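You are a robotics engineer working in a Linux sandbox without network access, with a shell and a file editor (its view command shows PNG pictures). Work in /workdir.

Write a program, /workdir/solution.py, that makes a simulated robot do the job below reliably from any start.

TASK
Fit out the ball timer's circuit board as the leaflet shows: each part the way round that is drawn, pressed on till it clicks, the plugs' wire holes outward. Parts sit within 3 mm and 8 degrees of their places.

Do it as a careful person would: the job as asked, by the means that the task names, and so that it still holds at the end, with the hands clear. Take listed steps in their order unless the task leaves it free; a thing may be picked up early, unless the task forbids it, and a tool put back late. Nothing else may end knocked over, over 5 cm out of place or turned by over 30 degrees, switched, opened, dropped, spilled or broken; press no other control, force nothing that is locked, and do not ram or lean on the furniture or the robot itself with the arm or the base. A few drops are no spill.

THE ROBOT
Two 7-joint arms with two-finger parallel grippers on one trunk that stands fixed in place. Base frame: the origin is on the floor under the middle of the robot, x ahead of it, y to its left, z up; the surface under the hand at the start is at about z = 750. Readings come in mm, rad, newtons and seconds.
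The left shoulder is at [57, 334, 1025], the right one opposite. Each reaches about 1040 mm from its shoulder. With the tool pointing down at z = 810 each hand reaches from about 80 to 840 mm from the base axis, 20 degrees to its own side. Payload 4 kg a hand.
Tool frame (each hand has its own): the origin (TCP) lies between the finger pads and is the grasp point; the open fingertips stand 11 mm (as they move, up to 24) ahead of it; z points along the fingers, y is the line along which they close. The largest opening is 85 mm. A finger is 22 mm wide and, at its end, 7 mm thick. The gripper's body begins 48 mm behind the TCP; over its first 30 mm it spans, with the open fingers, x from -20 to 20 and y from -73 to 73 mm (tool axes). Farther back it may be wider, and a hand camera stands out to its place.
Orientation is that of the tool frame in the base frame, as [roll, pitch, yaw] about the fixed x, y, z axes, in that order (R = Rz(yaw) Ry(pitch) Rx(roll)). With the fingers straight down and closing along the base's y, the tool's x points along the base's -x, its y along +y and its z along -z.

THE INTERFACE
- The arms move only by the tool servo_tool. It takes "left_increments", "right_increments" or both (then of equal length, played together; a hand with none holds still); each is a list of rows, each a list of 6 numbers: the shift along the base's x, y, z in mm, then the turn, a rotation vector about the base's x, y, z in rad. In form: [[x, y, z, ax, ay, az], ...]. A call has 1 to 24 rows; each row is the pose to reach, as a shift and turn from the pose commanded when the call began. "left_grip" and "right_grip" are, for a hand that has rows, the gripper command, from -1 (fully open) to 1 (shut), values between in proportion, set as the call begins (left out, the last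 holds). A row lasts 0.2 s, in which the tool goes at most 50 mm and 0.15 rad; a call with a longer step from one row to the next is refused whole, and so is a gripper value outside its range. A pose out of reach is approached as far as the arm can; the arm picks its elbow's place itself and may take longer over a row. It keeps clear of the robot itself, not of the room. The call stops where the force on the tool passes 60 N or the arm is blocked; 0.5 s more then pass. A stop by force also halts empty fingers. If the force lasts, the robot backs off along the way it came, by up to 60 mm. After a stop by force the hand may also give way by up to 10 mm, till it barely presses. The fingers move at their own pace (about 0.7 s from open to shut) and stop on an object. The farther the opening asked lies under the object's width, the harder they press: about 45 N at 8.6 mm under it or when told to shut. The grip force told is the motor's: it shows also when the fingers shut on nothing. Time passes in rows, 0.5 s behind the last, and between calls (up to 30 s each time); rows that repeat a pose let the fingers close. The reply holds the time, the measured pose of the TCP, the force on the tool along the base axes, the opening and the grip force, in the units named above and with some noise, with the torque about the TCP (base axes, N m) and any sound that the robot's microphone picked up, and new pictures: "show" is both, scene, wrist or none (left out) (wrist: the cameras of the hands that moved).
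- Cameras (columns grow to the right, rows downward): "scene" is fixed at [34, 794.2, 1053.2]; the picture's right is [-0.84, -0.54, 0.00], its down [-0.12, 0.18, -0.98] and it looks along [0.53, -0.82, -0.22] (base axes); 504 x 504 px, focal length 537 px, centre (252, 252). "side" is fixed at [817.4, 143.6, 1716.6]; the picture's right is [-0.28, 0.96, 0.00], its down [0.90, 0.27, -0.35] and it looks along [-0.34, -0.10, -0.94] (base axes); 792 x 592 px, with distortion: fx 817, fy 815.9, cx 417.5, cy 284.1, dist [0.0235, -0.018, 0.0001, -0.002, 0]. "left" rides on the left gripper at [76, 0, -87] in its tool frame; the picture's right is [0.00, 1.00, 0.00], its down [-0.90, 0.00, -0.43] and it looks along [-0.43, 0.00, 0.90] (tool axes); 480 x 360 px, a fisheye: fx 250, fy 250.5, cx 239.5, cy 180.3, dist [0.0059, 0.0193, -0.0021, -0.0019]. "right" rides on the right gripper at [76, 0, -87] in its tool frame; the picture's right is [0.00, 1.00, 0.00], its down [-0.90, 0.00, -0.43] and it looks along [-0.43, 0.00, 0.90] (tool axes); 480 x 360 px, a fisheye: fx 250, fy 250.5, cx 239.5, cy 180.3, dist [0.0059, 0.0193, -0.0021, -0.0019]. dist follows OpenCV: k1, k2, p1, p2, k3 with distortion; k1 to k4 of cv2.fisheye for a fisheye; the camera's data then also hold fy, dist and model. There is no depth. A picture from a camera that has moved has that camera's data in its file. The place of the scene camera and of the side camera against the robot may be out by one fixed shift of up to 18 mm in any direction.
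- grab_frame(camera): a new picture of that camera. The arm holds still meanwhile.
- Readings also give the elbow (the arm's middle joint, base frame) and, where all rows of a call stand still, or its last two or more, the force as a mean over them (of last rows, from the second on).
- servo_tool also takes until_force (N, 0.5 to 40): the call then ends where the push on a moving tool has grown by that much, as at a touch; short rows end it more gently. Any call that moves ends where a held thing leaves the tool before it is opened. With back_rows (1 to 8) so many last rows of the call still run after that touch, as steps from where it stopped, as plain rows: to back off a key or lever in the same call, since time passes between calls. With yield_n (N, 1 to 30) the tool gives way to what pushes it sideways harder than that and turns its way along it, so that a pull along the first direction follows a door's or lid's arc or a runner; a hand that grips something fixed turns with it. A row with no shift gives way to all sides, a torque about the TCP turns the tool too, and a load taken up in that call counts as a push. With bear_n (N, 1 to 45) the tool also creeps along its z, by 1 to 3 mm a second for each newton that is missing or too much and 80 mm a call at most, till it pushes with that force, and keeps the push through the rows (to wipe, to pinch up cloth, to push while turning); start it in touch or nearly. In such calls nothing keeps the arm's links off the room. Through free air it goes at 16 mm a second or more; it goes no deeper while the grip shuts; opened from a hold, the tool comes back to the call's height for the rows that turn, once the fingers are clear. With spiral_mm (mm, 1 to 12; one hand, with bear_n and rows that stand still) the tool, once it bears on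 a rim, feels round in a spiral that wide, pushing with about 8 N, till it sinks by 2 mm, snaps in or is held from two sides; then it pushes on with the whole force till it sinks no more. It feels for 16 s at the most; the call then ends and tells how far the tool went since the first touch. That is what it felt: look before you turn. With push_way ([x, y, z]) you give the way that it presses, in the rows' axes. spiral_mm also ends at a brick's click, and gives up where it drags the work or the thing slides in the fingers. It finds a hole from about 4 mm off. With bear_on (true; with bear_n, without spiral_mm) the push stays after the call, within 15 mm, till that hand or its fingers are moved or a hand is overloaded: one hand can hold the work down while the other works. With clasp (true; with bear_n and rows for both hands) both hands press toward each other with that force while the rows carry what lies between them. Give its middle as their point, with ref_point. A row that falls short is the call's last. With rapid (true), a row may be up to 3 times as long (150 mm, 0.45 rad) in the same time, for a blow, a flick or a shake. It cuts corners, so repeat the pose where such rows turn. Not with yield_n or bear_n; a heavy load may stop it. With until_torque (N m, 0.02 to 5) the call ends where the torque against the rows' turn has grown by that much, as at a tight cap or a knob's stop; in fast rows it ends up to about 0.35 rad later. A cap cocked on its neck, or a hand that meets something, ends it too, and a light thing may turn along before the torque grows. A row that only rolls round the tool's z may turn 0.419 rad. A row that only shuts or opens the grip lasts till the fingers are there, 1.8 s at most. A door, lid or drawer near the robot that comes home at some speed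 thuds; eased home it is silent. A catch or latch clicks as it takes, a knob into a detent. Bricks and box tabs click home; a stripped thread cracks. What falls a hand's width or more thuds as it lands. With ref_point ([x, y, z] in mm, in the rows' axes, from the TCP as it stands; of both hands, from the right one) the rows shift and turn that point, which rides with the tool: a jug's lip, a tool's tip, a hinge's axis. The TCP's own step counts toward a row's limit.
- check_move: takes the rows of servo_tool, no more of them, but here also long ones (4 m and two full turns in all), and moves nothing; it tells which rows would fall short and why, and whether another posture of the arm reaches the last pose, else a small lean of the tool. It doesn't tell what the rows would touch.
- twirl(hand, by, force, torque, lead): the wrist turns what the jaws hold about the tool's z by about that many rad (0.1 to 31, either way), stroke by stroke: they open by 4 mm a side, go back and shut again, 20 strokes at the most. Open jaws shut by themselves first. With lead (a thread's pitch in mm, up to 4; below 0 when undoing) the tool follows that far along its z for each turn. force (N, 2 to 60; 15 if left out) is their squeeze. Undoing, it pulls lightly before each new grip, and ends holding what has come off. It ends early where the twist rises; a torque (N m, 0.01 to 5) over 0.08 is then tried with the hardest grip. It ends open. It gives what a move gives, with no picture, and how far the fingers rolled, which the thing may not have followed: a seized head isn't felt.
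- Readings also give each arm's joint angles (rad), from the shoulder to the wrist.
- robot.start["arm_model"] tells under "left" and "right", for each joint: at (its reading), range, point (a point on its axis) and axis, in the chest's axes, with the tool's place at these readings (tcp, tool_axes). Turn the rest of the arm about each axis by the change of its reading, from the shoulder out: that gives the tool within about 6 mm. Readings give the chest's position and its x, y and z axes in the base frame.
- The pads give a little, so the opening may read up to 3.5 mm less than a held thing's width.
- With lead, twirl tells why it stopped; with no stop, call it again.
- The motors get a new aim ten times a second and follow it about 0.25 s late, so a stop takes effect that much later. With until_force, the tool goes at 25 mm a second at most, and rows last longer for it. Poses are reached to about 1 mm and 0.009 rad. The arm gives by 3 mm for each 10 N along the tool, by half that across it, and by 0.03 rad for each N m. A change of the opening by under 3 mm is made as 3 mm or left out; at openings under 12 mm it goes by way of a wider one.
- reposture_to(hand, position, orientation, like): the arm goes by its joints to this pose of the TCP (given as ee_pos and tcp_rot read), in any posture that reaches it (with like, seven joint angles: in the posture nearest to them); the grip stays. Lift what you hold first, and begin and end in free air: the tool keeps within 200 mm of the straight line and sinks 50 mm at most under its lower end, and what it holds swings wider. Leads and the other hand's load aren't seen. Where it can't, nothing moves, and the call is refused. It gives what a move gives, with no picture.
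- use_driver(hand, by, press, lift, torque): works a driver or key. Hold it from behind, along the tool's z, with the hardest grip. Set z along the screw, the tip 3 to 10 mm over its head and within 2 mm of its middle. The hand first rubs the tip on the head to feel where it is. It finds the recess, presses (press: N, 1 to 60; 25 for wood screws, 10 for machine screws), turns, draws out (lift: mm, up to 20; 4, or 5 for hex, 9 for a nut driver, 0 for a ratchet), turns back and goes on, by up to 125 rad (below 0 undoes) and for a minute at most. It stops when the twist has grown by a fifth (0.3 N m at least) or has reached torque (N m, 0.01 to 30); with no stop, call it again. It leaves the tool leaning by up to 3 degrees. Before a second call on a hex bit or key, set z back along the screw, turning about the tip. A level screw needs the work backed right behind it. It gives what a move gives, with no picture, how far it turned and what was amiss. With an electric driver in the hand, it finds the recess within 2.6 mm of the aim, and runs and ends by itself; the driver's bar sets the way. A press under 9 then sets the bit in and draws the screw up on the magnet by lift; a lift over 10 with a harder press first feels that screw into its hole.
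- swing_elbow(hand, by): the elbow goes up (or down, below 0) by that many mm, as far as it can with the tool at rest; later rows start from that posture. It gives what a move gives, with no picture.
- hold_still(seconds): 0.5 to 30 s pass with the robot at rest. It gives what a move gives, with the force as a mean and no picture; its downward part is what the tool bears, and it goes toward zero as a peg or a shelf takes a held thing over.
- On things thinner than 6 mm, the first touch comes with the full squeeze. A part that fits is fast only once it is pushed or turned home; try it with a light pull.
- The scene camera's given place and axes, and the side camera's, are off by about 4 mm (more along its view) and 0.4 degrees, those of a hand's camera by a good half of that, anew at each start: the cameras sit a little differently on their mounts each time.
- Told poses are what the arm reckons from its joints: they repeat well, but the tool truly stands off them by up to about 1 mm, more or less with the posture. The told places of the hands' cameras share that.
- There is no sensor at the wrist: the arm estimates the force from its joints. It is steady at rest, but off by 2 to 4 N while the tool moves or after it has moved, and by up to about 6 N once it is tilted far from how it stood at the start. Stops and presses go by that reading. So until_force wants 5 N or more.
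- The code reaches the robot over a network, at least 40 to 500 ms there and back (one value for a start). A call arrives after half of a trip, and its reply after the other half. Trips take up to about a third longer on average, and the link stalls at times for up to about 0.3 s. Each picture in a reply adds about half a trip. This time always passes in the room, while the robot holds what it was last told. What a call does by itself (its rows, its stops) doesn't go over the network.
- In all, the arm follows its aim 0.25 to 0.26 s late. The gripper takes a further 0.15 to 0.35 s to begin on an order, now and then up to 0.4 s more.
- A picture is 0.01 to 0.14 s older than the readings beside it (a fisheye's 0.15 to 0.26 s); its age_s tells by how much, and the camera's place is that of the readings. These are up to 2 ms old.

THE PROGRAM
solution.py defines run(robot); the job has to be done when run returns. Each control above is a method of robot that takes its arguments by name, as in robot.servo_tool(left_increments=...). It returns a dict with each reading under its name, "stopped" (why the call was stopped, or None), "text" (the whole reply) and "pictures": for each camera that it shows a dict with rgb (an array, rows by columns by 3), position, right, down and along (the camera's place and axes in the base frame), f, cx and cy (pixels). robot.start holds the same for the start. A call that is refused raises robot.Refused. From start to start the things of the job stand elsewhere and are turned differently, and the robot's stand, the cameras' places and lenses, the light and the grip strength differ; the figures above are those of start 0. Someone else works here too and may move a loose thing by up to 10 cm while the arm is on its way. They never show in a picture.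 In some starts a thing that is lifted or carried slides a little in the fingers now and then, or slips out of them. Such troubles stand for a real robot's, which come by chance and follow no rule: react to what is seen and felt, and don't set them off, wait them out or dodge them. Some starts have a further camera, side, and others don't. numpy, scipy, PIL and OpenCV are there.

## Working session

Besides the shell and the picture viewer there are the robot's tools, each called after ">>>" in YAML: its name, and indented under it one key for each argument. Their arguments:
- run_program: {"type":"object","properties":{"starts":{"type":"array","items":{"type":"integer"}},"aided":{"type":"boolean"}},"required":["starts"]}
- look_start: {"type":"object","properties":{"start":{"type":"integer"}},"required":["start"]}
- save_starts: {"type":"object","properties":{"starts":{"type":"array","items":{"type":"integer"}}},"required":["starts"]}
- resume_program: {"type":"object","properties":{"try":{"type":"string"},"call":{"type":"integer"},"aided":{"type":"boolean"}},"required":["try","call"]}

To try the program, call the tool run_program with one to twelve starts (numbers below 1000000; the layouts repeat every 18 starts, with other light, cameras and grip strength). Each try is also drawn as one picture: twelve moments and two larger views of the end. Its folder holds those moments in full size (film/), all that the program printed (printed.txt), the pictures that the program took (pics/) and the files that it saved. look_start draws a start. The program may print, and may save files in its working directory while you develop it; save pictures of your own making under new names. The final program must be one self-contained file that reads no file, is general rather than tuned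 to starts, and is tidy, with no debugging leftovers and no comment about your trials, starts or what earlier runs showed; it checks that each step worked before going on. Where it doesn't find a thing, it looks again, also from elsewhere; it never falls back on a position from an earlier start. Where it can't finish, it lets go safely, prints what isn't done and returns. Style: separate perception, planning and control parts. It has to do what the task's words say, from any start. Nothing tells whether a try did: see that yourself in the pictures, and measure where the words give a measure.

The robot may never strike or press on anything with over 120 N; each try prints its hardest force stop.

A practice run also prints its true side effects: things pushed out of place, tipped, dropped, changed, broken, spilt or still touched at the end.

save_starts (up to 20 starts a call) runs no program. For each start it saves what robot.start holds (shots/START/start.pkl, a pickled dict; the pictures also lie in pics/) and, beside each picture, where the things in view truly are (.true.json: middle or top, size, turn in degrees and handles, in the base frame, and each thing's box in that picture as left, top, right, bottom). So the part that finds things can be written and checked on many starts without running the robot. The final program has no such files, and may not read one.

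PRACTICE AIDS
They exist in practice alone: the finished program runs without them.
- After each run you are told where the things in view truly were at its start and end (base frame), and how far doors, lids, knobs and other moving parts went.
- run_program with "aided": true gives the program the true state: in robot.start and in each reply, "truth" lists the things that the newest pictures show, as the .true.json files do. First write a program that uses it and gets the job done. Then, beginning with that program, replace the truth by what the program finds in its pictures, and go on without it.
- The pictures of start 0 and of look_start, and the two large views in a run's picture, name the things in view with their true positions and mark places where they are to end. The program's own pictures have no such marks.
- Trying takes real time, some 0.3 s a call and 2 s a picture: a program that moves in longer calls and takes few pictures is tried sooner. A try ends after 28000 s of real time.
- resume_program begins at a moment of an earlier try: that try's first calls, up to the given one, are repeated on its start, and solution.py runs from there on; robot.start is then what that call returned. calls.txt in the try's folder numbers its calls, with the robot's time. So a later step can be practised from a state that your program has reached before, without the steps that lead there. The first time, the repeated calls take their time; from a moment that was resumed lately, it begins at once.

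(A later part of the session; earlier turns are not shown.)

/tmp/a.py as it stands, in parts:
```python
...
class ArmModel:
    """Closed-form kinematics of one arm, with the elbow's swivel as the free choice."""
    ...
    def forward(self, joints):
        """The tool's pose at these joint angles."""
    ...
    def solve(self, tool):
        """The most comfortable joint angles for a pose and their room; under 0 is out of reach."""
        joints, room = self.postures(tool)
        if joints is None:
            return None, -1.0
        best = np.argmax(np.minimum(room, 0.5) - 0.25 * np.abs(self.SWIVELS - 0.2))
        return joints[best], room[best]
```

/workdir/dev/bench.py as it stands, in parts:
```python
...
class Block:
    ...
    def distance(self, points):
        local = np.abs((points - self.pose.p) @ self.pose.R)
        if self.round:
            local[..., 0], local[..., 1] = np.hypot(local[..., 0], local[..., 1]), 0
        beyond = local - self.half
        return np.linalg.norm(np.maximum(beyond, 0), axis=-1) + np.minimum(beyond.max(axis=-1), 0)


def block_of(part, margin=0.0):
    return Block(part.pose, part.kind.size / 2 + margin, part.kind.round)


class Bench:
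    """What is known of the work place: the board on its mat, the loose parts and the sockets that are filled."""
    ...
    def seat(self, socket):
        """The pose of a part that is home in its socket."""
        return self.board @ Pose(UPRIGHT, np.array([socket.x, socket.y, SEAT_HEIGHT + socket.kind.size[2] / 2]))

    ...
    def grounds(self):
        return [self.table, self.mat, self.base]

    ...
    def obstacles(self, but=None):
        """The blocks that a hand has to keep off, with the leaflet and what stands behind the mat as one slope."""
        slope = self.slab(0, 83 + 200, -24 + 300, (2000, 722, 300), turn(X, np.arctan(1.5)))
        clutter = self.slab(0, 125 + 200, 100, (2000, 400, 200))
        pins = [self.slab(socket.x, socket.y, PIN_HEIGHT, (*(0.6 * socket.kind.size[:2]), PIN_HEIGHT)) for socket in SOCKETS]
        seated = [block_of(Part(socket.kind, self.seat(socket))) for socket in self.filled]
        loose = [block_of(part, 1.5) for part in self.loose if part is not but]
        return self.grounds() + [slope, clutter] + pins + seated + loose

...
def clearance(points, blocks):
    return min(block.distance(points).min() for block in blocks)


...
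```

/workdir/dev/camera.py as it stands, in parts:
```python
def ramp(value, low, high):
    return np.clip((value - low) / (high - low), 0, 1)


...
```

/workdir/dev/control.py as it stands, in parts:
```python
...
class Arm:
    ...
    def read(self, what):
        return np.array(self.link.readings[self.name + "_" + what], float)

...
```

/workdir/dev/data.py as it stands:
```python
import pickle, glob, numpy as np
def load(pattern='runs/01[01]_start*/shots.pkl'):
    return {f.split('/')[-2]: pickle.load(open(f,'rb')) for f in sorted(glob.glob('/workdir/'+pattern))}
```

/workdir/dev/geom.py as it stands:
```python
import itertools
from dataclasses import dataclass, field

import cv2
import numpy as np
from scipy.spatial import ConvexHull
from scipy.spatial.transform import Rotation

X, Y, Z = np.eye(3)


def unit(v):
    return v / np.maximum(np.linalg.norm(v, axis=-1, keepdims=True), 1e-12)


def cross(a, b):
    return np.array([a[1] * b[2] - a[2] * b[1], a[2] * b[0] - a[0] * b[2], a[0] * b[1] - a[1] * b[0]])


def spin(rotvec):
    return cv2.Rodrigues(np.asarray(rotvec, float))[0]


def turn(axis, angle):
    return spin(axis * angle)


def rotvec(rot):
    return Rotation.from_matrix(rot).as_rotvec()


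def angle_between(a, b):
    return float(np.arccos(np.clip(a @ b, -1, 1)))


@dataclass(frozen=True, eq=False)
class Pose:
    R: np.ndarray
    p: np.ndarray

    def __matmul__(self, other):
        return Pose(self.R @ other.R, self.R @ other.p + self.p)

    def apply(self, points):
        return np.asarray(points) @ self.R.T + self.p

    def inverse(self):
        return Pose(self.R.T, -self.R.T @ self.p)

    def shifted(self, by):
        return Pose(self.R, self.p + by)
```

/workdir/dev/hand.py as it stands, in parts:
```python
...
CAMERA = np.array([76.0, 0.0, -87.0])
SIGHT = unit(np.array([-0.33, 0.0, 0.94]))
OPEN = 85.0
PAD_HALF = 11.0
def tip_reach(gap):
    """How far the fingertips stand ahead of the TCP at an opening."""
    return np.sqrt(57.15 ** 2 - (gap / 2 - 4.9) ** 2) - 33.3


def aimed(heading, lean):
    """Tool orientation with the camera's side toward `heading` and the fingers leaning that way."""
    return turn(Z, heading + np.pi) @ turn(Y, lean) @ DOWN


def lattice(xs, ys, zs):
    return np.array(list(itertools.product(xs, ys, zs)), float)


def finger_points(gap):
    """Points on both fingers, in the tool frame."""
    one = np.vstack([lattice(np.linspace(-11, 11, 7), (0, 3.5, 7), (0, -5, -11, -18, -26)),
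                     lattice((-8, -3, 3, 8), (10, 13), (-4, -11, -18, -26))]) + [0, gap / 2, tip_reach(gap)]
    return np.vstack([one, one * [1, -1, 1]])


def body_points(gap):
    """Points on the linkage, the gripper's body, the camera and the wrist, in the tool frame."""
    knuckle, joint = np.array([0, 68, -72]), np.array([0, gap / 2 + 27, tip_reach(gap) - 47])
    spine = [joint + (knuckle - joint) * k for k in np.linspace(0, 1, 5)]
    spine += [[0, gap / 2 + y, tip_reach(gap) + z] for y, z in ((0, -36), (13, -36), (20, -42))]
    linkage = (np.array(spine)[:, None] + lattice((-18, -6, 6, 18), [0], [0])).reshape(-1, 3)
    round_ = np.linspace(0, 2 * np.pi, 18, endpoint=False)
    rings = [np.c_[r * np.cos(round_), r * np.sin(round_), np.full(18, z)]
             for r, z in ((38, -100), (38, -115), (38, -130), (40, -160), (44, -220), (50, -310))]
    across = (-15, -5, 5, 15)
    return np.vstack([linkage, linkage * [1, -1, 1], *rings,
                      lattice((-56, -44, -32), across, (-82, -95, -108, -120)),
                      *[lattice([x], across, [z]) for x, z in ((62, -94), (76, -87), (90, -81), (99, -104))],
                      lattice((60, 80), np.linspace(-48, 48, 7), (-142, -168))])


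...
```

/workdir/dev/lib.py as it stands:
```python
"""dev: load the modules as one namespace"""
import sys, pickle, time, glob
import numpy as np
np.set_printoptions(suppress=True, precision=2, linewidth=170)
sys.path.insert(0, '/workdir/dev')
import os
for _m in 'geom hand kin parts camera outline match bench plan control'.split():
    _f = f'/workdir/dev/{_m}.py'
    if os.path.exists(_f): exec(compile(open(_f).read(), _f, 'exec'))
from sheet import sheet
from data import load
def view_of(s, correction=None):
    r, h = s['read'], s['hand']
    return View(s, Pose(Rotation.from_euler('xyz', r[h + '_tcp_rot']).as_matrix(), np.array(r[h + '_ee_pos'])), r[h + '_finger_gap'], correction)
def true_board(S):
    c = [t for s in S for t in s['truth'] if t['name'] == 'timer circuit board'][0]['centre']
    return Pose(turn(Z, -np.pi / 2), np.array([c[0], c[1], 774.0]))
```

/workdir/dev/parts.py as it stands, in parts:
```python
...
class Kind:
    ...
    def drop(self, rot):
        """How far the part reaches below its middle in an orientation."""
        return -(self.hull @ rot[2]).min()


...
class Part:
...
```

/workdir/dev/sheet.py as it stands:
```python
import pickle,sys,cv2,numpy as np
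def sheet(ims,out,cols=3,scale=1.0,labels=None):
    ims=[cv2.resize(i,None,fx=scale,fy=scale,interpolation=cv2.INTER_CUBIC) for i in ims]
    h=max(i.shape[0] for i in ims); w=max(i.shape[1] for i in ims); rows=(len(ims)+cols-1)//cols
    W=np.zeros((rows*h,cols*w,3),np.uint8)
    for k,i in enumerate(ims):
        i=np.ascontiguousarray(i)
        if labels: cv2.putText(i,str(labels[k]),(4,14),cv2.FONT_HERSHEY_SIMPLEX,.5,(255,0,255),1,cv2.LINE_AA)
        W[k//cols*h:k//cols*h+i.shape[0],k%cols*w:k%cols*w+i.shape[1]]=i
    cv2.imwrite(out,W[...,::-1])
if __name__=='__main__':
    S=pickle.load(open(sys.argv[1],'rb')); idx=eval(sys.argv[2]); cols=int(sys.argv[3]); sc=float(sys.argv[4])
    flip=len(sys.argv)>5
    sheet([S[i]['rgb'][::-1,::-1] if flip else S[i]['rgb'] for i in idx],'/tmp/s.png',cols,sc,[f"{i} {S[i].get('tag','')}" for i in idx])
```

```bash
cd /workdir/dev; cat > plan.py <<'EOF'
HOVER, CARRY = 35.0, 80.0
LEANS = np.radians([-45, -40, -30, -20, -10, 0, 10, 20, 30, 40, 45, 50, 58])


@dataclass(frozen=True, eq=False)
class Grip:
    """Where the tool holds a part, in the part's frame."""

    pose: Pose
    width: float
    cost: float


@dataclass(frozen=True, eq=False)
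class Transfer:
    """One pick and place: the part's pose before and after, and how it is held."""

    arm: ArmModel
    grip: Grip
    opening: float
    source: Pose
    target: Pose
    cost: float


def is_upright(part):
    return part.pose.R[2, 2] > np.cos(np.radians(6))


def symmetric_turns(kind):
    return [Pose(turn(Z, 2 * np.pi * k / kind.ways), np.zeros(3)) for k in range(kind.ways)]


def own_down(part):
    """The direction, in the part's frame, of the side that it lies on."""
    down = -part.pose.R[2]
    nearest = np.argmax(np.abs(down))
    return down if part.kind.round and nearest != 2 else np.eye(3)[nearest] * np.sign(down[nearest])


def pad_cover(kind, tool, width):
    """The share of the part's gripping faces that lies well inside the pads."""
    x, _, z = tool.inverse().apply(kind.core).T
    beyond = np.c_[np.abs(x) - PAD_HALF, z - tip_reach(width)] + 4
    inside = 4 - np.linalg.norm(np.maximum(beyond, 0), axis=1) - np.minimum(beyond.max(axis=1), 0)
    return ramp(inside, -0.5, 2.5).mean()


def grips(kind, closings, downs):
    """The grips along these closing axes that stay over the floor with each of these sides down, the best first."""
    found = []
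    for closing, lean, offset in itertools.product(closings, LEANS, (-9, -6, -3, 0, 3, 6, 9)):
        along = turn(closing, lean) @ downs[0]
        rot = np.array([cross(closing, along), closing, along]).T
        leans = [np.arctan2(-rot[:, 0] @ down, along @ down) for down in downs]
        if not all(LEANS[0] - 0.02 < value < LEANS[-1] + 0.02 for value in leans):
            continue
        width = kind.size[0] if kind.round else np.abs(closing) @ kind.size
        fingers = finger_points(width) @ rot.T + offset * rot[:, 0]
        depth = min(((kind.hull @ down).max() - 2 - (fingers @ down).max()) / (along @ down) for down in downs)
        tool = Pose(rot, offset * rot[:, 0] + depth * along)
        cover = pad_cover(kind, tool, width)
        if cover > 0.3:
            found.append(Grip(tool, width, 2 * (1 - cover) + 0.01 * abs(offset) + 0.5 * np.abs(leans).max() ** 1.5))
    return sorted(found, key=lambda grip: grip.cost)


class Planner:
    """Chooses grips, places to set parts down, views and routes that the arms reach without touching anything."""

    def __init__(self, bench, arms):
        self.bench, self.arms = bench, arms

    def strain(self, arm, tool):
        """What it costs an arm to work at a pose and above it; infinite where it can't."""
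        room = np.inf
        for rise in (0, CARRY):
            room = min(room, arm.solve(tool.shifted(Z * rise))[1])
            if room < 0.1:
                return np.inf
        return 0.8 * max(0.5 - room, 0)

    def crowding(self, tool, gap, blocks):
        """What it costs that the hand comes near things; infinite where it would touch them."""
        fingers, body = tool.apply(finger_points(gap)), tool.apply(body_points(gap))
        if clearance(fingers, self.bench.grounds()) < 0.5:
            return np.inf
        near = [block for block in blocks if block.distance(tool.p) < 260]
        free = min(clearance(fingers, near), clearance(body, near + self.bench.grounds()) - 3)
        return np.inf if free < 0.5 else 0.12 * max(5 - free, 0)

    def stance(self, arm, grip, places, spares, blocks, limit):
        """The cheapest of some (cost, pose) places for a part in a grip, as (cost, pose, opening)."""
        best = (limit, None, None)
        for cost, pose in places:
            if cost >= best[0]:
                break
            tool = pose @ grip.pose
            cost += self.strain(arm, tool)
            for spare in spares if cost < best[0] else ():
                total = cost + self.crowding(tool, grip.width + spare, blocks) + 0.04 * (spares[0] - spare)
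                if total < best[0]:
                    best = (total, pose, grip.width + spare)
        return best

    def transfer(self, part, closings, landing, targets, busy):
        """The cheapest way to bring a part, landing with that side down, to one of some (cost, pose) targets."""
        turns = symmetric_turns(part.kind) if abs(own_down(part)[2]) == 1 == abs(landing[2]) else [Pose(UPRIGHT, 0 * Z)]
        sources = [(0.0, part.pose @ same) for same in turns]
        blocks, targets = self.bench.obstacles(but=part), sorted(targets, key=lambda target: target[0])
        best, limit = None, np.inf
        for grip, arm in itertools.product(grips(part.kind, closings, [own_down(part), landing]), self.arms):
            cost = grip.cost + 0.15 * (arm is not busy)
            if cost + targets[0][0] < limit:
                taking, source, opening = self.stance(arm, grip, sources, (16, 12, 8), blocks, limit - cost - targets[0][0])
                if source:
                    leaving, target, _ = self.stance(arm, grip, targets, [7], blocks, limit - cost - taking)
                    if target:
                        limit = cost + taking + leaving
                        best = Transfer(arm, grip, opening, source, target, limit)
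        return best

    def to_socket(self, part, socket, busy):
        closings = [Y] if part.kind.ways > 1 else [X, Y, -X, -Y]
        targets = [(0.0, self.bench.seat(socket) @ same) for same in symmetric_turns(part.kind)]
        return self.transfer(part, closings, -Z, targets, busy)

    def free_spots(self, part, socket):
        """Places on the mat with room round them, each with a cost by its distance from the socket."""
        spots_ = self.bench.board.apply(lattice(np.arange(-270, 271, 15), np.arange(-135, 30, 15), [-PCB_OVER_MAT]))
        blocks = [self.bench.base] + [block_of(other) for other in self.bench.loose if other is not part]
        room = np.min([block.distance(spots_ + 5 * Z) for block in blocks], axis=0) - part.kind.radius
        front = self.bench.seat(socket).p - 130 * self.bench.board.R[:, 1]
        costs = 0.02 * np.maximum(45 - room, 0) + 0.002 * np.linalg.norm(spots_ - front, axis=1)
        chosen = []
        for k in np.argsort(costs):
            if room[k] > 15 and len(chosen) < 6 and all(np.linalg.norm(spots_[k] - spot) > 55 for _, spot in chosen):
                chosen.append((costs[k], spots_[k]))
        return chosen

    def on_mat(self, part, socket, rot):
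        """The (cost, pose) targets on the mat for a part in an orientation, turned any way about the vertical."""
        return [(cost, Pose(turn(Z, yaw) @ rot, spot + Z * part.kind.drop(rot)))
                for cost, spot in self.free_spots(part, socket) for yaw in np.radians(np.arange(0, 360, 30))]

    def restage(self, part, socket, busy):
        """Sets an upright part down on the mat where it can be taken to its socket from."""
        kind, facing = part.kind, self.bench.board.R
        targets = [(cost + (0.2 * np.linalg.norm(rotvec(pose.R @ facing.T)) if kind.ways == 1 else 0), pose)
                   for cost, pose in self.on_mat(part, socket, facing)]
        closings = [Y] if kind.ways > 1 else [X, Y, -X, -Y]
        for _ in range(6):
            plan = targets and self.transfer(part, closings, -Z, targets, busy)
            if not plan:
                return None
            before, part.pose = part.pose, plan.target
            onward = self.to_socket(part, socket, plan.arm)
            part.pose = before
            if onward:
                return plan
            targets = [target for target in targets if np.linalg.norm(target[1].p - plan.target.p) > 1]
        return None

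    def flip(self, part, socket, busy):
        """Turns a part on its side upright, or one that is upside down on to its side, leaving it the last bit to fall."""
        down, plans = own_down(part), []
        on_side = abs(down[2]) < 0.9
        for landing in [-Z] if on_side else [X] if part.kind.ways > 1 else [X, Y, -X, -Y]:
            axis = unit(cross(down, landing))
            tipping = np.arctan2(abs(cross(axis, landing)) @ part.kind.size, abs(landing) @ part.kind.size)
            for short in tipping * np.array([0, 0.2, 0.4]):
                leaning = turn(axis, -short) @ landing
                level = np.array([axis, cross(-leaning, axis), -leaning])
                targets = [(cost + 1.2 * short, pose) for cost, pose in self.on_mat(part, socket, level)]
                plans.append(targets and self.transfer(part, [axis, -axis], leaning, targets, busy))
        return min(filter(None, plans), key=lambda plan: plan.cost, default=None)

    def shift(self, part, socket, busy):
        """Moves a part, as it lies, to where there is more room to turn it."""
        down = own_down(part)
        axes = [axis for axis in (X, Y, Z) if abs(axis @ down) < 0.1 and not (part.kind.round and axis is Z)]
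        level = np.array([axes[0], cross(-down, axes[0]), -down])
        targets = self.on_mat(part, socket, level)
        return targets and self.transfer(part, axes + [-axis for axis in axes], down, targets, busy)

    def viewpoint(self, arm, joints, target, direction, distance=165.0):
        """A tool pose near the present posture whose camera sees the target from that direction, or None."""
        blocks, options = self.bench.obstacles(), []
        for heading, lean in itertools.product(np.radians(np.arange(0, 360, 30)), np.radians(np.arange(-30, 61, 15))):
            rot = aimed(heading, lean)
            x, y, z = -direction @ rot
            if z > 0 and -0.5 < x / z < 0.1 and abs(y / z) < 0.65:
                tool = Pose(rot, target + distance * direction - rot @ CAMERA)
                wanted, room = arm.solve(tool)
                if room > 0.1:
                    options.append((0.2 * np.abs(wanted - joints).max() - min(room, 0.5) - 2 * SIGHT @ [x, y, z], tool))
        for _, tool in sorted(options, key=lambda option: option[0]):
            if clearance(tool.apply(hand_points(OPEN)), blocks) > 12:
                return tool
        return None

    def route(self, arm, joints, here, goal, gap):
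        """Closely spaced poses that rise, cross over clear of everything and end above the goal, with its posture."""
        blocks, points, best = self.bench.obstacles(), hand_points(gap), None
        for height in self.bench.board.p[2] + CARRY + np.arange(0, 181, 30):
            start, end = (pose.shifted(Z * max(0, height - pose.p[2])) for pose in (here, goal))
            wanted, _ = arm.solve(end)
            if wanted is None:
                break
            count = 2 + int(max(np.linalg.norm(end.p - start.p) / 45, np.abs(wanted - joints)[4:].sum() / 0.13))
            steps = np.linspace(0, 1, count + 1)[1:-1]
            path = [Pose(arm.forward(joints + (wanted - joints) * k).R, start.p + (end.p - start.p) * k) for k in steps]
            best = [start, *path, end], wanted
            if clearance(np.vstack([pose.apply(points) for pose in path]), blocks) > 15:
                break
        return best
EOF
cat >> hand.py <<'EOF'
def hand_points(gap):
    return np.vstack([finger_points(gap), body_points(gap)])


EOF
python3 - <<'EOF'
s=open('/workdir/dev/hand.py').read()
s=s.replace("def finger_points(","@functools.lru_cache(maxsize=256)\ndef finger_points(").replace("def body_points(","@functools.lru_cache(maxsize=256)\ndef body_points(")
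open('/workdir/dev/hand.py','w').write(s)
s=open('/workdir/dev/geom.py').read()
s=s.replace("import itertools","import functools\nimport itertools")
open('/workdir/dev/geom.py','w').write(s)
s=open('/workdir/dev/bench.py').read()
s=s.replace("return self.grounds() + [slope, clutter] + pins + seated + loose","return [slope, clutter] + pins + seated + loose")
open('/workdir/dev/bench.py','w').write(s)
s=open('/workdir/dev/plan.py').read()
s=s.replace("blocks, options = self.bench.obstacles(), []","blocks, options = self.bench.grounds() + self.bench.obstacles(), []")
s=s.replace("blocks, points, best = self.bench.obstacles(), hand_points(gap), None","blocks, points, best = self.bench.grounds() + self.bench.obstacles(), hand_points(gap), None")
open('/workdir/dev/plan.py','w').write(s)
EOF
cat > /tmp/p1.py <<'EOF'
exec(open('/workdir/dev/lib.py').read())
import re, json
K={'display module':DISPLAY,'controller module':CONTROLLER,'relay':RELAY,'red lamp':RED_LAMP,'green lamp':GREEN_LAMP,'buzzer':BUZZER,'speed knob':KNOB,'yellow button cap':YELLOW_CAP,'white button cap':WHITE_CAP,'terminal plug':PLUG}
st=pickle.load(open('/workdir/shots/0/start.pkl','rb'))
ARMS=[ArmModel(st['arm_model'][h],np.array(st['chest position']),st['chest axes']) for h in ('left','right')]
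D=load()
def layouts():
    L={}
    for blk in open('/tmp/all.txt').read().split('== ')[1:]:
        k=int(blk.split()[0]); parts=[]; board=None
        for line in blk.split('\n')[1:]:
            m=re.match(r'\s+([a-z ]+) (\[.*?\]) (\[.*?\]) (\S+) (\S+) (\[.*\])',line)
            if not m: continue
            c=np.array(json.loads(m[2]))
            if m[1]=='timer circuit board': board=c
            if m[1]=='ball timer leaflet' and board is None: board=c-[182,-30,0]
            if m[1] in K:
                R=turn(Z,np.radians(float(m[4])))@turn(Y,np.radians(float(m[5]))); kind=K[m[1]]
                fl=757 if json.loads(m[6])[0]>752 else 750
                parts.append(Part(kind,Pose(R,np.r_[c[:2],fl+kind.drop(R)])))
        for r,S in D.items():
            if int(r.split('start')[1])%18==k: board=true_board(S).p
        if board is not None: L[k]=Pose(turn(Z,-np.pi/2),np.r_[board[:2],774.]),parts
    return L
def lean(R): return np.degrees(np.arctan2(R[2,0],-R[2,2]))
def desc(p):
    a,b=p.source@p.grip.pose,p.target@p.grip.pose
    return f"{'L' if p.arm.side>0 else 'R'}{lean(a.R):.0f}>{lean(b.R):.0f}/w{p.grip.width:.0f}+{p.opening-p.grip.width:.0f}/c{p.cost:.1f}"
if __name__=='__main__':
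  for k,(B,parts) in layouts().items():
    if len(sys.argv)>1 and str(k) not in sys.argv[1:]: continue
    bench=Bench(B); bench.loose=parts; pl=Planner(bench,ARMS); busy=ARMS[0]; out=[]; t0=time.time()
    for s in SOCKETS:
        part=next((p for p in bench.loose if p.kind is s.kind),None)
        if part is None: continue
        o=s.label[:4]+':'
        for it in range(5):
            if is_upright(part):
                p=pl.to_socket(part,s,busy)
                if p: o+=desc(p); busy=p.arm; break
                p=pl.restage(part,s,busy); o+='stage '
            elif part.pose.R[2,2]>.8: p=pl.restage(part,s,busy); o+='level '
            else:
                p=pl.flip(part,s,busy); o+='flip '
                if not p: p=pl.shift(part,s,busy); o+='shift '
            if not p: o+='FAIL'; break
            o+=desc(p)+' '; busy=p.arm; R=p.target.R
            if 'flip' in o[-32:] and 'shift' not in o[-32:]:
                d=-R[2]; n=np.argmax(abs(d)); d2=np.eye(3)[n]*np.sign(d[n]); ax=cross(d2,d)
                if np.linalg.norm(ax)>1e-6: R=R@turn(unit(ax),angle_between(d,d2))
            part.pose=Pose(R,np.r_[p.target.p[:2],757+part.kind.drop(R)])
        bench.loose.remove(part); bench.filled.append(s); out.append(o)
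    print(k,B.p[:2],f'{time.time()-t0:.0f}s',' | '.join(out))
EOF
python3 /tmp/p1.py 0 1 2 8
```

```text
0 [640.  60.] 1s DISP:L0>0/w20+16/c0.6 | CONT:R10>10/w45+16/c1.1 | FEED:L0>0/w15+16/c0.6 | LIFT:L0>0/w19+16/c0.4 | RED:flip shift L-0>-0/w13+16/c0.3 flip shift L-0>-0/w13+16/c0.3 flip shift L-0>-0/w13+16/c0.3 flip shift L-0>-0/w13+16/c0.3 flip shift L-0>-0/w13+16/c0.3  | GREE:flip shift L-0>-0/w13+16/c0.3 flip shift L-0>-0/w13+16/c0.3 flip shift L-0>-0/w13+16/c0.3 flip shift L-0>-0/w13+16/c0.3 flip shift L-0>-0/w13+16/c0.3  | SPEE:L0>0/w20+16/c0.3 | BUZZ:L0>0/w16+16/c0.5 | YELL:L30>30/w13+16/c1.6 | WHIT:L0>0/w13+16/c0.6 | GATE:R0>0/w16+16/c0.5 | GATE:R0>0/w16+16/c0.4
1 [690. -90.] 2s DISP:level L0>0/w50+16/c0.7 R10>10/w50+16/c1.1 | CONT:R0>0/w45+16/c0.6 | FEED:R0>0/w15+16/c0.5 | LIFT:R0>0/w19+16/c0.4 | RED:flip shift L0>0/w13+16/c0.4 flip shift L-0>-0/w13+16/c0.2 flip shift L-0>-0/w13+16/c0.2 flip shift L-0>-0/w13+16/c0.2 flip shift L-0>-0/w13+16/c0.2  | GREE:flip shift R0>0/w13+16/c0.3 flip shift R-0>-0/w13+16/c0.2 flip shift R-0>-0/w13+16/c0.2 flip shift R-0>-0/w13+16/c0.2 flip shift R-0>-0/w13+16/c0.2  | SPEE:R0>0/w20+16/c0.3 | BUZZ:R0>0/w16+16/c0.5 | YELL:R0>0/w13+16/c0.5 | WHIT:R0>0/w13+16/c0.6 | GATE:R0>0/w16+16/c0.4 | GATE:R0>0/w15+16/c0.4
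2 [ 690. -140.] 1s DISP:R10>10/w50+16/c1.1 | CONT:R0>0/w45+16/c0.6 | FEED:R0>0/w15+16/c0.4 | LIFT:R0>0/w19+16/c0.4 | RED:flip shift R-0>-0/w13+16/c0.1 flip shift R-0>-0/w13+16/c0.1 flip shift R-0>-0/w13+16/c0.1 flip shift R-0>-0/w13+16/c0.1 flip shift R-0>-0/w13+16/c0.1  | GREE:flip shift R-0>-0/w13+16/c0.1 flip shift R-0>-0/w13+16/c0.1 flip shift R-0>-0/w13+16/c0.1 flip shift R-0>-0/w13+16/c0.1 flip shift R-0>-0/w13+16/c0.1  | SPEE:R0>0/w20+16/c0.4 | BUZZ:R-20>-20/w16+16/c0.9 | YELL:R0>0/w13+16/c0.5 | WHIT:flip L-20>50/w13+8/c2.8 R-0>0/w13+16/c0.7 | GATE:R0>0/w16+16/c0.4 | GATE:R0>0/w16+16/c0.4
8 [790. -90.] 5s DISP:stage L10>10/w50+16/c1.3 R30>30/w50+16/c1.7 | CONT:R20>20/w45+16/c1.4 | FEED:R20>20/w19+16/c0.8 | LIFT:R-10>-10/w19+16/c0.8 | RED:flip shift L10>10/w13+16/c0.3 flip shift L-10>-10/w13+16/c0.2 flip shift L-10>-10/w13+16/c0.2 flip shift L-10>-10/w13+16/c0.2 flip shift L-10>-10/w13+16/c0.2  | GREE:flip shift R0>0/w13+16/c0.3 flip shift R-0>-0/w13+16/c0.1 flip shift R-0>-0/w13+16/c0.1 flip shift R-0>-0/w13+16/c0.1 flip shift R-0>-0/w13+16/c0.1  | SPEE:R10>10/w20+16/c0.5 | BUZZ:flip shift L-10>-10/w16+16/c1.1 flip L58>-17/w16+16/c2.2 flip R-10>59/w16+16/c1.7 R-10>-10/w16+16/c0.7 | YELL:R-10>-10/w13+16/c1.2 | WHIT:R30>30/w13+16/c1.4 | GATE:stage R0>0/w16+16/c0.5 R20>20/w15+16/c0.9 | GATE:R10>10/w15+16/c0.7
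```

```bash
cd /workdir; cat dev/e8.py; grep -v "^left_\|^right\|^chest" runs/009_start0/printed.txt | cut -c1-250 | head -40; ls runs/009_start0 runs/009_start0/film
```

```text
def run(robot):
    x=X2(robot); h='right'
    x.jump('left',[350,560,1050],Rz(-90)@DOWN)
    d=Rz(86)@X
    R=Rz(86+180)@DOWN
    c=np.array([486,75,757.])-2*d
    grip(x,h,24)
    x.jump(h,c+[0,0,90],R); x.go(h,c+[0,0,25.3],R,fine=True); x.shot(h,'pre'); grip(x,h,0); info(x,h,'grip')
    x.go(h,c+[0,0,90],R); tru(x.shot(h,'held'),'red lamp')
    c=np.array([560,-200,757.]); R=Rz(90)@DOWN; d=Rz(-90)@X
    x.jump(h,c+[0,0,90],R); x.go(h,c+[0,0,25.5],R,fine=True); info(x,h,'down'); grip(x,h,24); x.go(h,c+[0,0,90],R); tru(x.shot(h,'laid'),'red lamp')
    mid=c+2*d
    # slanted pick from the dome side, camera on top
    R=Rx(58)@Rz(-90)@DOWN; print(R)
    p=tool_at(R,mid+d*1.0+[0,0,1.0])
    x.jump(h,p+[0,0,80],R); x.go(h,p+[0,0,6],R,fine=True); x.touch(h,[0,0,-10]); info(x,h,'touch'); print('plan',p)
    x.rows(h,[[0,0,.8,0,0,0]]*2); x.shot(h,'pre2'); grip(x,h,0); info(x,h,'grip')
    x.go(h,x.pose(h)[0]+[0,0,80],R); tru(x.shot(h,'held2'),'red lamp')
    R2=Rx(-98)@R
    p=tool_at(R2,[560,-200,758.])
    x.jump(h,p+[0,0,80],R2); tru(x.shot(h,'turned'),'red lamp')
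    x.go(h,p+[0,0,8],R2,fine=True); x.touch(h,[0,0,-12]); info(x,h,'touch'); print('plan',p); tru(x.shot(h,'down'),'red lamp')
    grip(x,h,26); tru(x.shot(h,'let'),'red lamp')
    x.go(h,x.pose(h)[0]-50*R2[:,2],R2); tru(x.shot(h,'away'),'red lamp')
    x.save()
jump room 0.72 dt 10.9 dq [ 0.05  0.01  0.06 -0.02 -0.   -0.    0.01] err [ 0.4 -0.1  0.2] minz 0 None
jump room 0.93 dt 6.1 dq [-0.    0.01  0.01 -0.01 -0.01  0.    0.01] err [-0.26 -0.4   0.  ] minz 0 None
grip [486.5, 73.3, 782.3] F [0.5, 0.3, -1.6] gap 12.7 45.0 t 22.5 []
   truth [([486.0, 75.0, 829.0], 21.0, 99, [820.0, 839.0])]
jump room 0.78 dt 8.4 dq [-0.01  0.01 -0.01 -0.01  0.01 -0.    0.  ] err [ 0.  -0.1 -0.2] minz 0 None
down [559.9, -199.8, 782.7] F [0.5, 1.9, -1.5] gap 12.7 44.9 t 34.4 []
   truth [([560.0, -200.0, 763.0], -140.0, 104, [753.0, 773.0])]
[[-0.    1.    0.  ]
 [ 0.53  0.    0.85]
 [ 0.85  0.   -0.53]]
jump room 0.63 dt 13.6 dq [-0.02  0.01 -0.04 -0.    0.02 -0.02 -0.01] err [-0.2   0.17  0.31] minz -25 None
STOP stopped in row 10 (right hand): the force on the tool changed by as much as was asked; the commanded pose now lies on the row's line, as far along as the tool got
touch [560.5, -216.7, 779.1] F [-0.8, -0.8, 1.2] gap 24.5 0.3 t 55.8 ["stopped in row 10 (right hand): the force on the tool changed by as much as was asked; the commanded pose now lies on the row's line, as far along as the tool got"]
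plan [ 560.   -217.27  779.89]
grip [560.4, -216.7, 780.0] F [-1.1, -0.1, 0.9] gap 12.5 44.8 t 58.3 []
   truth [([560.0, -200.0, 844.0], -141.0, 103, [834.0, 853.0])]
jump room 0.52 dt 7.3 dq [ 0.01  0.    0.03  0.   -0.02 -0.02  0.02] err [ 0.    0.19 -0.53] minz -60 None
   truth [([560.0, -211.0, 848.0], 105.0, 6, [838.0, 859.0])]
STOP stopped in row 10 (right hand): the force on the tool changed by as much as was asked; the commanded pose now lies on the row's line, as far along as the tool got
touch [560.8, -193.2, 782.8] F [1.1, 3.3, -2.0] gap 12.0 45.2 t 72.0 ["stopped in row 10 (right hand): the force on the tool changed by as much as was asked; the commanded pose now lies on the row's line, as far along as the tool got"]
plan [ 560.   -193.19  783.23]
   truth [([561.0, -211.0, 769.0], 105.0, 5, [758.0, 779.0])]
   truth [([561.0, -210.0, 767.0], 105.0, 0, [757.0, 777.0])]
   truth [([561.0, -210.0, 767.0], 105.0, 0, [757.0, 777.0])]
runs/009_start0:
calls.txt
film
film.png
pics
printed.txt
shots.pkl
solution.py

runs/009_start0/film:
00_0s.png
01_11s.png
02_19s.png
03_24s.png
04_32s.png
05_37s.png
06_37s.png
07_51s.png
08_57s.png
09_67s.png
10_72s.png
11_75s.png
```

```bash
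cd /workdir/dev; python3 - <<'EOF'
s=open('plan.py').read()
s=s.replace('''def grips(kind, closings, downs):
    """The grips along these closing axes that stay over the floor with each of these sides down, the best first."""
    found = []''','''def grips(kind, closings, downs, margins):
    """The grips along these closing axes that stay by a margin over each of these undersides, the best first."""
    found = []''')
s=s.replace('''        depth = min(((kind.hull @ down).max() - 2 - (fingers @ down).max()) / (along @ down) for down in downs)''',
'''        depth = min(((kind.hull @ down).max() - margin - (fingers @ down).max()) / (along @ down)
                    for down, margin in zip(downs, margins))''')
s=s.replace("if cover > 0.3:","if cover > 0.15:").replace("2 * (1 - cover) + 0.01","-1.2 * np.log(cover) + 0.01")
s=s.replace("def transfer(self, part, closings, landing, targets, busy):","def transfer(self, part, closings, landing, targets, busy, margins=(2, 2)):")
s=s.replace("[own_down(part), landing]), self.arms)","[own_down(part), landing], margins), self.arms)")
s=s.replace('''def on_mat(self, part, socket, rot):''','''def on_mat(self, part, socket, rot, over=0.0):''').replace("spot + Z * part.kind.drop(rot))","spot + Z * (part.kind.drop(rot) + over))")
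s=s.replace('''            for short in tipping * np.array([0, 0.2, 0.4]):''','''            for short, fall in itertools.product(tipping * np.array([0, 0.2, 0.4]), (0, 2.5, 5)):''')
s=s.replace('''[(cost + 1.2 * short, pose) for cost, pose in self.on_mat(part, socket, level)]''','''[(cost + 1.5 * short + 0.12 * fall, pose) for cost, pose in self.on_mat(part, socket, level, fall)]''')
s=s.replace("leaning, targets, busy))","leaning, targets, busy, (1, 1 - fall)))")
open('plan.py','w').write(s)
s=open('/tmp/p1.py').read()
s=s.replace("/c{p.cost:.1f}\"","/c{p.cost:.1f}\"+(f'/cov{pad_cover(KIND,p.grip.pose,p.grip.width):.2f}/f{p.target.p[2]-757-KIND.drop(p.target.R):.0f}' if abs(lean(a.R)-lean(b.R))>30 else '')")
s=s.replace("        o=s.label[:4]+':'","        o=s.label[:4]+':'; KIND=s.kind").replace("o[-32:]","o[-44:]")
open('/tmp/p1.py','w').write(s)
EOF
python3 /tmp/p1.py | python3 -c "
import sys
for l in sys.stdin:
    p=l.strip().split(' | '); print(' | '.join([p[0]]+[x for x in p[1:] if ' ' in x or float(x.split('/c')[1][:3])>1.25]))"
```

```text
0 [640.  60.] 1s DISP:L0>0/w20+16/c0.5 | RED:flip L-40>51/w13+16/c3.4/cov0.33/f5 L-0>0/w13+16/c0.4 | GREE:flip L58>-33/w13+16/c2.4/cov0.62/f5 L-0>0/w13+16/c0.4 | YELL:L30>30/w13+16/c1.6
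1 [690. -90.] 2s DISP:level L0>0/w50+16/c0.6 R10>10/w50+16/c0.9 | RED:flip shift L0>0/w13+16/c0.4 flip R58>-33/w13+16/c2.5/cov0.62/f5 R-10>-10/w13+16/c0.6 | GREE:flip shift R0>0/w13+16/c0.2 flip R58>-33/w13+16/c2.3/cov0.62/f5 R-0>0/w13+16/c0.4
2 [ 690. -140.] 1s DISP:R10>10/w50+16/c0.9 | RED:flip R58>-33/w13+16/c2.7/cov0.62/f5 R-0>0/w13+16/c0.5 | GREE:flip R-40>51/w13+16/c3.1/cov0.33/f5 R-0>0/w13+16/c0.4 | WHIT:flip L-20>50/w13+8/c2.9/cov0.31/f-0 R-0>0/w13+16/c0.6
3 [790.  60.] 7s DISP:L20>20/w50+16/c1.1 | CONT:R40>40/w45+16/c1.9 | RED:flip shift L0>0/w13+16/c0.2 flip R58>-33/w13+16/c2.3/cov0.62/f5 L-30>-30/w13+16/c1.1 | GREE:flip shift R10>10/w13+16/c0.2 flip shift R-10>-10/w13+16/c0.1 flip shift R-10>-10/w13+16/c0.1 flip shift R-10>-10/w13+16/c0.1 flip shift R-10>-10/w13+16/c0.1  | GATE:stage L0>0/w15+16/c0.3 L30>30/w15+16/c1.0 | GATE:stage R-20>-20/w15+16/c1.2 R20>20/w15+16/c0.7
5 [740.  10.] 3s DISP:L20>20/w50+16/c1.1 | CONT:R20>20/w45+16/c1.5 | RED:flip shift L10>10/w13+16/c0.4 flip R58>-33/w13+16/c2.5/cov0.62/f5 R20>20/w13+16/c0.9 | GREE:flip shift R10>10/w13+16/c1.5 flip R58>-33/w13+16/c2.4/cov0.62/f5 R-20>-20/w13+16/c0.8
6 [640.  60.] 1s DISP:L0>0/w20+16/c0.4 | RED:flip L-40>51/w13+16/c3.2/cov0.33/f5 L-0>0/w13+16/c0.4
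7 [640. -40.] 1s DISP:L0>0/w20+16/c0.5 | RED:flip shift L-10>-10/w13+16/c0.3 flip R58>-33/w13+16/c2.4/cov0.62/f5 R-0>0/w13+16/c0.4 | GREE:flip shift FAIL
8 [790. -90.] 6s DISP:stage L10>10/w50+16/c1.1 R30>30/w50+16/c1.6 | CONT:R20>20/w45+16/c1.3 | RED:flip shift L10>10/w13+16/c0.3 flip R58>-33/w13+16/c2.4/cov0.62/f5 R-30>-30/w13+16/c0.9 | GREE:flip shift R0>0/w13+16/c0.1 flip R58>-33/w13+16/c2.2/cov0.62/f5 R20>20/w13+16/c0.8 | BUZZ:flip shift L-10>-10/w16+16/c0.9 flip L45>-30/w16+16/c1.8/cov0.63/f2 flip R-20>49/w16+16/c1.6/cov0.79/f0 R-10>-10/w16+16/c0.5 | WHIT:R30>30/w13+16/c1.3 | GATE:stage R0>0/w16+16/c0.3 R20>20/w15+16/c0.8
9 [740.  10.] 5s DISP:L20>20/w50+16/c1.1 | LIFT:stage R0>0/w19+16/c0.5 R-10>-10/w19+16/c0.5 | RED:flip shift R-0>-0/w13+16/c0.1 flip R58>-33/w13+16/c2.2/cov0.62/f5 R20>20/w13+16/c0.9 | GREE:flip R58>-33/w13+16/c2.4/cov0.62/f5 R-20>-20/w13+16/c0.8
10 [740.  10.] 3s DISP:L20>20/w50+16/c1.1 | RED:flip shift L-0>-0/w13+16/c0.2 flip R58>-33/w13+16/c2.4/cov0.62/f5 R20>20/w13+16/c0.9 | GREE:flip R58>-33/w13+16/c2.2/cov0.62/f5 R-20>-20/w13+16/c0.8
12 [740.  60.] 3s DISP:L-10>-10/w50+16/c0.9 | RED:flip L-40>51/w13+16/c3.3/cov0.33/f5 L20>20/w13+16/c0.8 | GREE:flip L58>-33/w13+16/c2.3/cov0.62/f5 L10>10/w13+16/c0.6 | GATE:flip R-40>41/w16+16/c3.7/cov0.17/f5 R10>10/w15+16/c0.6
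13 [640.  10.] 1s DISP:L0>0/w20+16/c0.4 | RED:flip shift R10>10/w13+8/c0.9 flip R58>-33/w13+16/c2.4/cov0.62/f5 R-0>0/w13+16/c0.6 | GREE:flip L-40>51/w13+16/c3.1/cov0.33/f5 L-0>0/w13+16/c0.4
14 [690.  10.] 2s DISP:L10>10/w50+16/c0.8 | CONT:R10>10/w45+8/c1.6 | RED:flip shift L-0>-0/w13+16/c0.3 flip R58>-33/w13+16/c2.4/cov0.62/f5 R-20>-20/w13+16/c0.8 | GREE:flip R45>-46/w13+16/c3.3/cov0.23/f5 R-10>-10/w13+16/c0.6
15 [690. -40.] 1s DISP:L10>10/w50+16/c0.8 | RED:flip shift L-10>-10/w13+16/c0.3 flip R58>-33/w13+16/c2.3/cov0.62/f5 R10>10/w13+16/c0.6 | GREE:flip R-40>51/w13+16/c2.8/cov0.33/f5 R-0>0/w13+16/c0.5
16 [690.  60.] 2s DISP:L0>0/w50+16/c0.6 | RED:flip shift L-0>-0/w13+16/c0.2 flip R58>-33/w13+16/c2.3/cov0.62/f5 L10>10/w13+16/c0.8 | GREE:flip L-40>51/w13+16/c2.9/cov0.33/f5 L-0>0/w13+16/c0.4
17 [740.  10.] 3s DISP:L-10>-10/w50+16/c1.3 | CONT:R20>20/w45+16/c1.5 | RED:flip shift R-0>-0/w13+16/c0.1 flip R58>-33/w13+16/c2.2/cov0.62/f5 R20>20/w13+16/c0.9 | GREE:flip shift R0>0/w13+16/c0.1 flip R58>-33/w13+16/c2.2/cov0.62/f5 R-20>-20/w13+16/c0.8
```

```bash
cd /workdir; cat > /tmp/p2.py <<'EOF'
__name__='x'; exec(open('/tmp/p1.py').read())
for k,(B,parts) in layouts().items():
    bench=Bench(B)
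    for p in parts:
        if p.pose.p[2]-p.kind.drop(p.pose.R)<752:
            h=p.pose.apply(p.kind.hull); h[:,2]=753
            print(k,p.kind.name,B.inverse().apply(p.pose.p).round(),'gap to mat',bench.mat.distance(h).min().round(1),'z-axis',(B.R.T@p.pose.R[:,2]).round(2),'x',(B.R.T@p.pose.R[:,0]).round(2))
print(sorted(layouts()))
EOF
python3 /tmp/p2.py; grep -A16 "== 4$\|== 11$" /tmp/all.txt | cut -c1-120
```

```text
0 yellow button cap [-353.  -61.  -18.] gap to mat 3.9 z-axis [0. 0. 1.] x [-0.62  0.79  0.  ]
1 display [-352.  -56.  -10.] gap to mat -4.0 z-axis [-0.09  0.22  0.97] x [-0.38  0.89 -0.24]
2 white button cap [-356.   61.  -18.] gap to mat 7.8 z-axis [-0.41 -0.91  0.  ] x [-0. -0. -1.]
3 terminal plug [354. -44. -16.] gap to mat 3.1 z-axis [0. 0. 1.] x [-0.57 -0.82  0.  ]
5 green lamp [349.  31. -18.] gap to mat -2.4 z-axis [ 0.96  0.15 -0.24] x [-0.24 -0.04 -0.97]
6 green lamp [355. -41. -14.] gap to mat 8.6 z-axis [0. 0. 1.] x [ 0.99 -0.16  0.  ]
7 green lamp [ 354. -100.  -18.] gap to mat 6.5 z-axis [ 0.1   0.96 -0.24] x [-0.03 -0.24 -0.97]
7 white button cap [-355.  -17.  -18.] gap to mat 6.4 z-axis [0. 0. 1.] x [ 0.91 -0.41  0.  ]
8 buzzer [-367.   -2.  -18.] gap to mat 19.1 z-axis [-0.  0. -1.] x [ 0.89 -0.45 -0.  ]
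8 red lamp [-373.  -58.  -18.] gap to mat 26.6 z-axis [ 0.28  0.93 -0.24] x [-0.07 -0.23 -0.97]
12 terminal plug [ 355. -139.  -16.] gap to mat 5.0 z-axis [ 0.33 -0.95  0.  ] x [ 0. -0. -1.]
14 buzzer [-355.  -47.  -18.] gap to mat 7.0 z-axis [0. 0. 1.] x [0.5  0.87 0.  ]
15 yellow button cap [-354.  -70.  -18.] gap to mat 6.4 z-axis [0. 0. 1.] x [-0.98 -0.19  0.  ]
[0, 1, 2, 3, 5, 6, 7, 8, 9, 10, 12, 13, 14, 15, 16, 17]
== 4
   buzzer [647.0, 326.0, 763.0] [16.0, 16.0, 12.0] 11.0 0 [757.0, 769.0]
   controller module [523.0, -273.0, 764.0] [45.0, 18.0, 14.0] 102.0 0 [757.0, 771.0]
   display module [540.0, 134.0, 765.0] [50.0, 20.0, 17.0] 9.0 0 [757.0, 774.0]
   green lamp [571.0, -299.0, 763.0] [13.0, 13.0, 20.0] -31.0 104 [753.0, 773.0]
   red lamp [532.0, 240.0, 763.0] [13.0, 13.0, 20.0] 0.0 104 [753.0, 773.0]
   relay [551.0, -85.0, 765.0] [19.0, 15.0, 16.0] -27.0 0 [757.0, 773.0]
   relay [661.0, -208.0, 765.0] [19.0, 15.0, 16.0] 28.0 0 [757.0, 773.0]
   speed knob [699.0, 360.0, 758.0] [20.0, 20.0, 17.0] 136.0 0 [750.0, 767.0]
   terminal plug [584.0, -149.0, 764.0] [15.0, 16.0, 15.0] 94.0 0 [757.0, 772.0]
   terminal plug [680.0, -130.0, 764.0] [15.0, 16.0, 15.0] -174.0 0 [757.0, 772.0]
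   white button cap [597.0, 318.0, 762.0] [13.0, 13.0, 11.0] 3.0 0 [757.0, 768.0]
   yellow button cap [752.0, 286.0, 762.0] [13.0, 13.0, 11.0] 101.0 0 [757.0, 768.0]
== 5
   ball timer leaflet [922.0, -20.0, 883.0] [420.0, 193.0, 265.0] -90.0 0 [750.0, 1015.0]
   buzzer [619.0, 54.0, 763.0] [16.0, 16.0, 12.0] -153.0 0 [757.0, 769.0]
   controller module [632.0, -182.0, 764.0] [45.0, 18.0, 14.0] 83.0 0 [757.0, 771.0]
--
== 11
   buzzer [711.0, 240.0, 763.0] [16.0, 16.0, 12.0] 15.0 0 [757.0, 769.0]
   controller module [715.0, -203.0, 764.0] [45.0, 18.0, 14.0] 34.0 0 [757.0, 771.0]
   display module [726.0, 312.0, 765.0] [50.0, 20.0, 17.0] 116.0 0 [757.0, 774.0]
   green lamp [619.0, -245.0, 763.0] [13.0, 13.0, 20.0] 16.0 104 [753.0, 773.0]
   red lamp [638.0, 73.0, 763.0] [13.0, 13.0, 20.0] 64.0 104 [753.0, 773.0]
   relay [650.0, -161.0, 765.0] [19.0, 15.0, 16.0] -34.0 0 [757.0, 773.0]
   relay [723.0, -309.0, 765.0] [19.0, 15.0, 16.0] 179.0 0 [757.0, 773.0]
   speed knob [673.0, 249.0, 765.0] [20.0, 20.0, 17.0] -132.0 0 [757.0, 774.0]
   terminal plug [656.0, -207.0, 764.0] [15.0, 16.0, 15.0] -136.0 0 [757.0, 772.0]
   terminal plug [666.0, -306.0, 764.0] [15.0, 16.0, 15.0] -17.0 0 [757.0, 772.0]
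   white button cap [633.0, 316.0, 762.0] [13.0, 13.0, 11.0] 21.0 0 [757.0, 768.0]
   yellow button cap [638.0, 180.0, 762.0] [13.0, 13.0, 11.0] 45.0 0 [757.0, 768.0]
== 12
   buzzer [581.0, 269.0, 763.0] [16.0, 16.0, 12.0] -41.0 0 [757.0, 769.0]
   controller module [626.0, -54.0, 764.0] [45.0, 18.0, 14.0] 151.0 0 [757.0, 771.0]
   display module [609.0, 225.0, 765.0] [50.0, 20.0, 17.0] -2.0 0 [757.0, 774.0]
```

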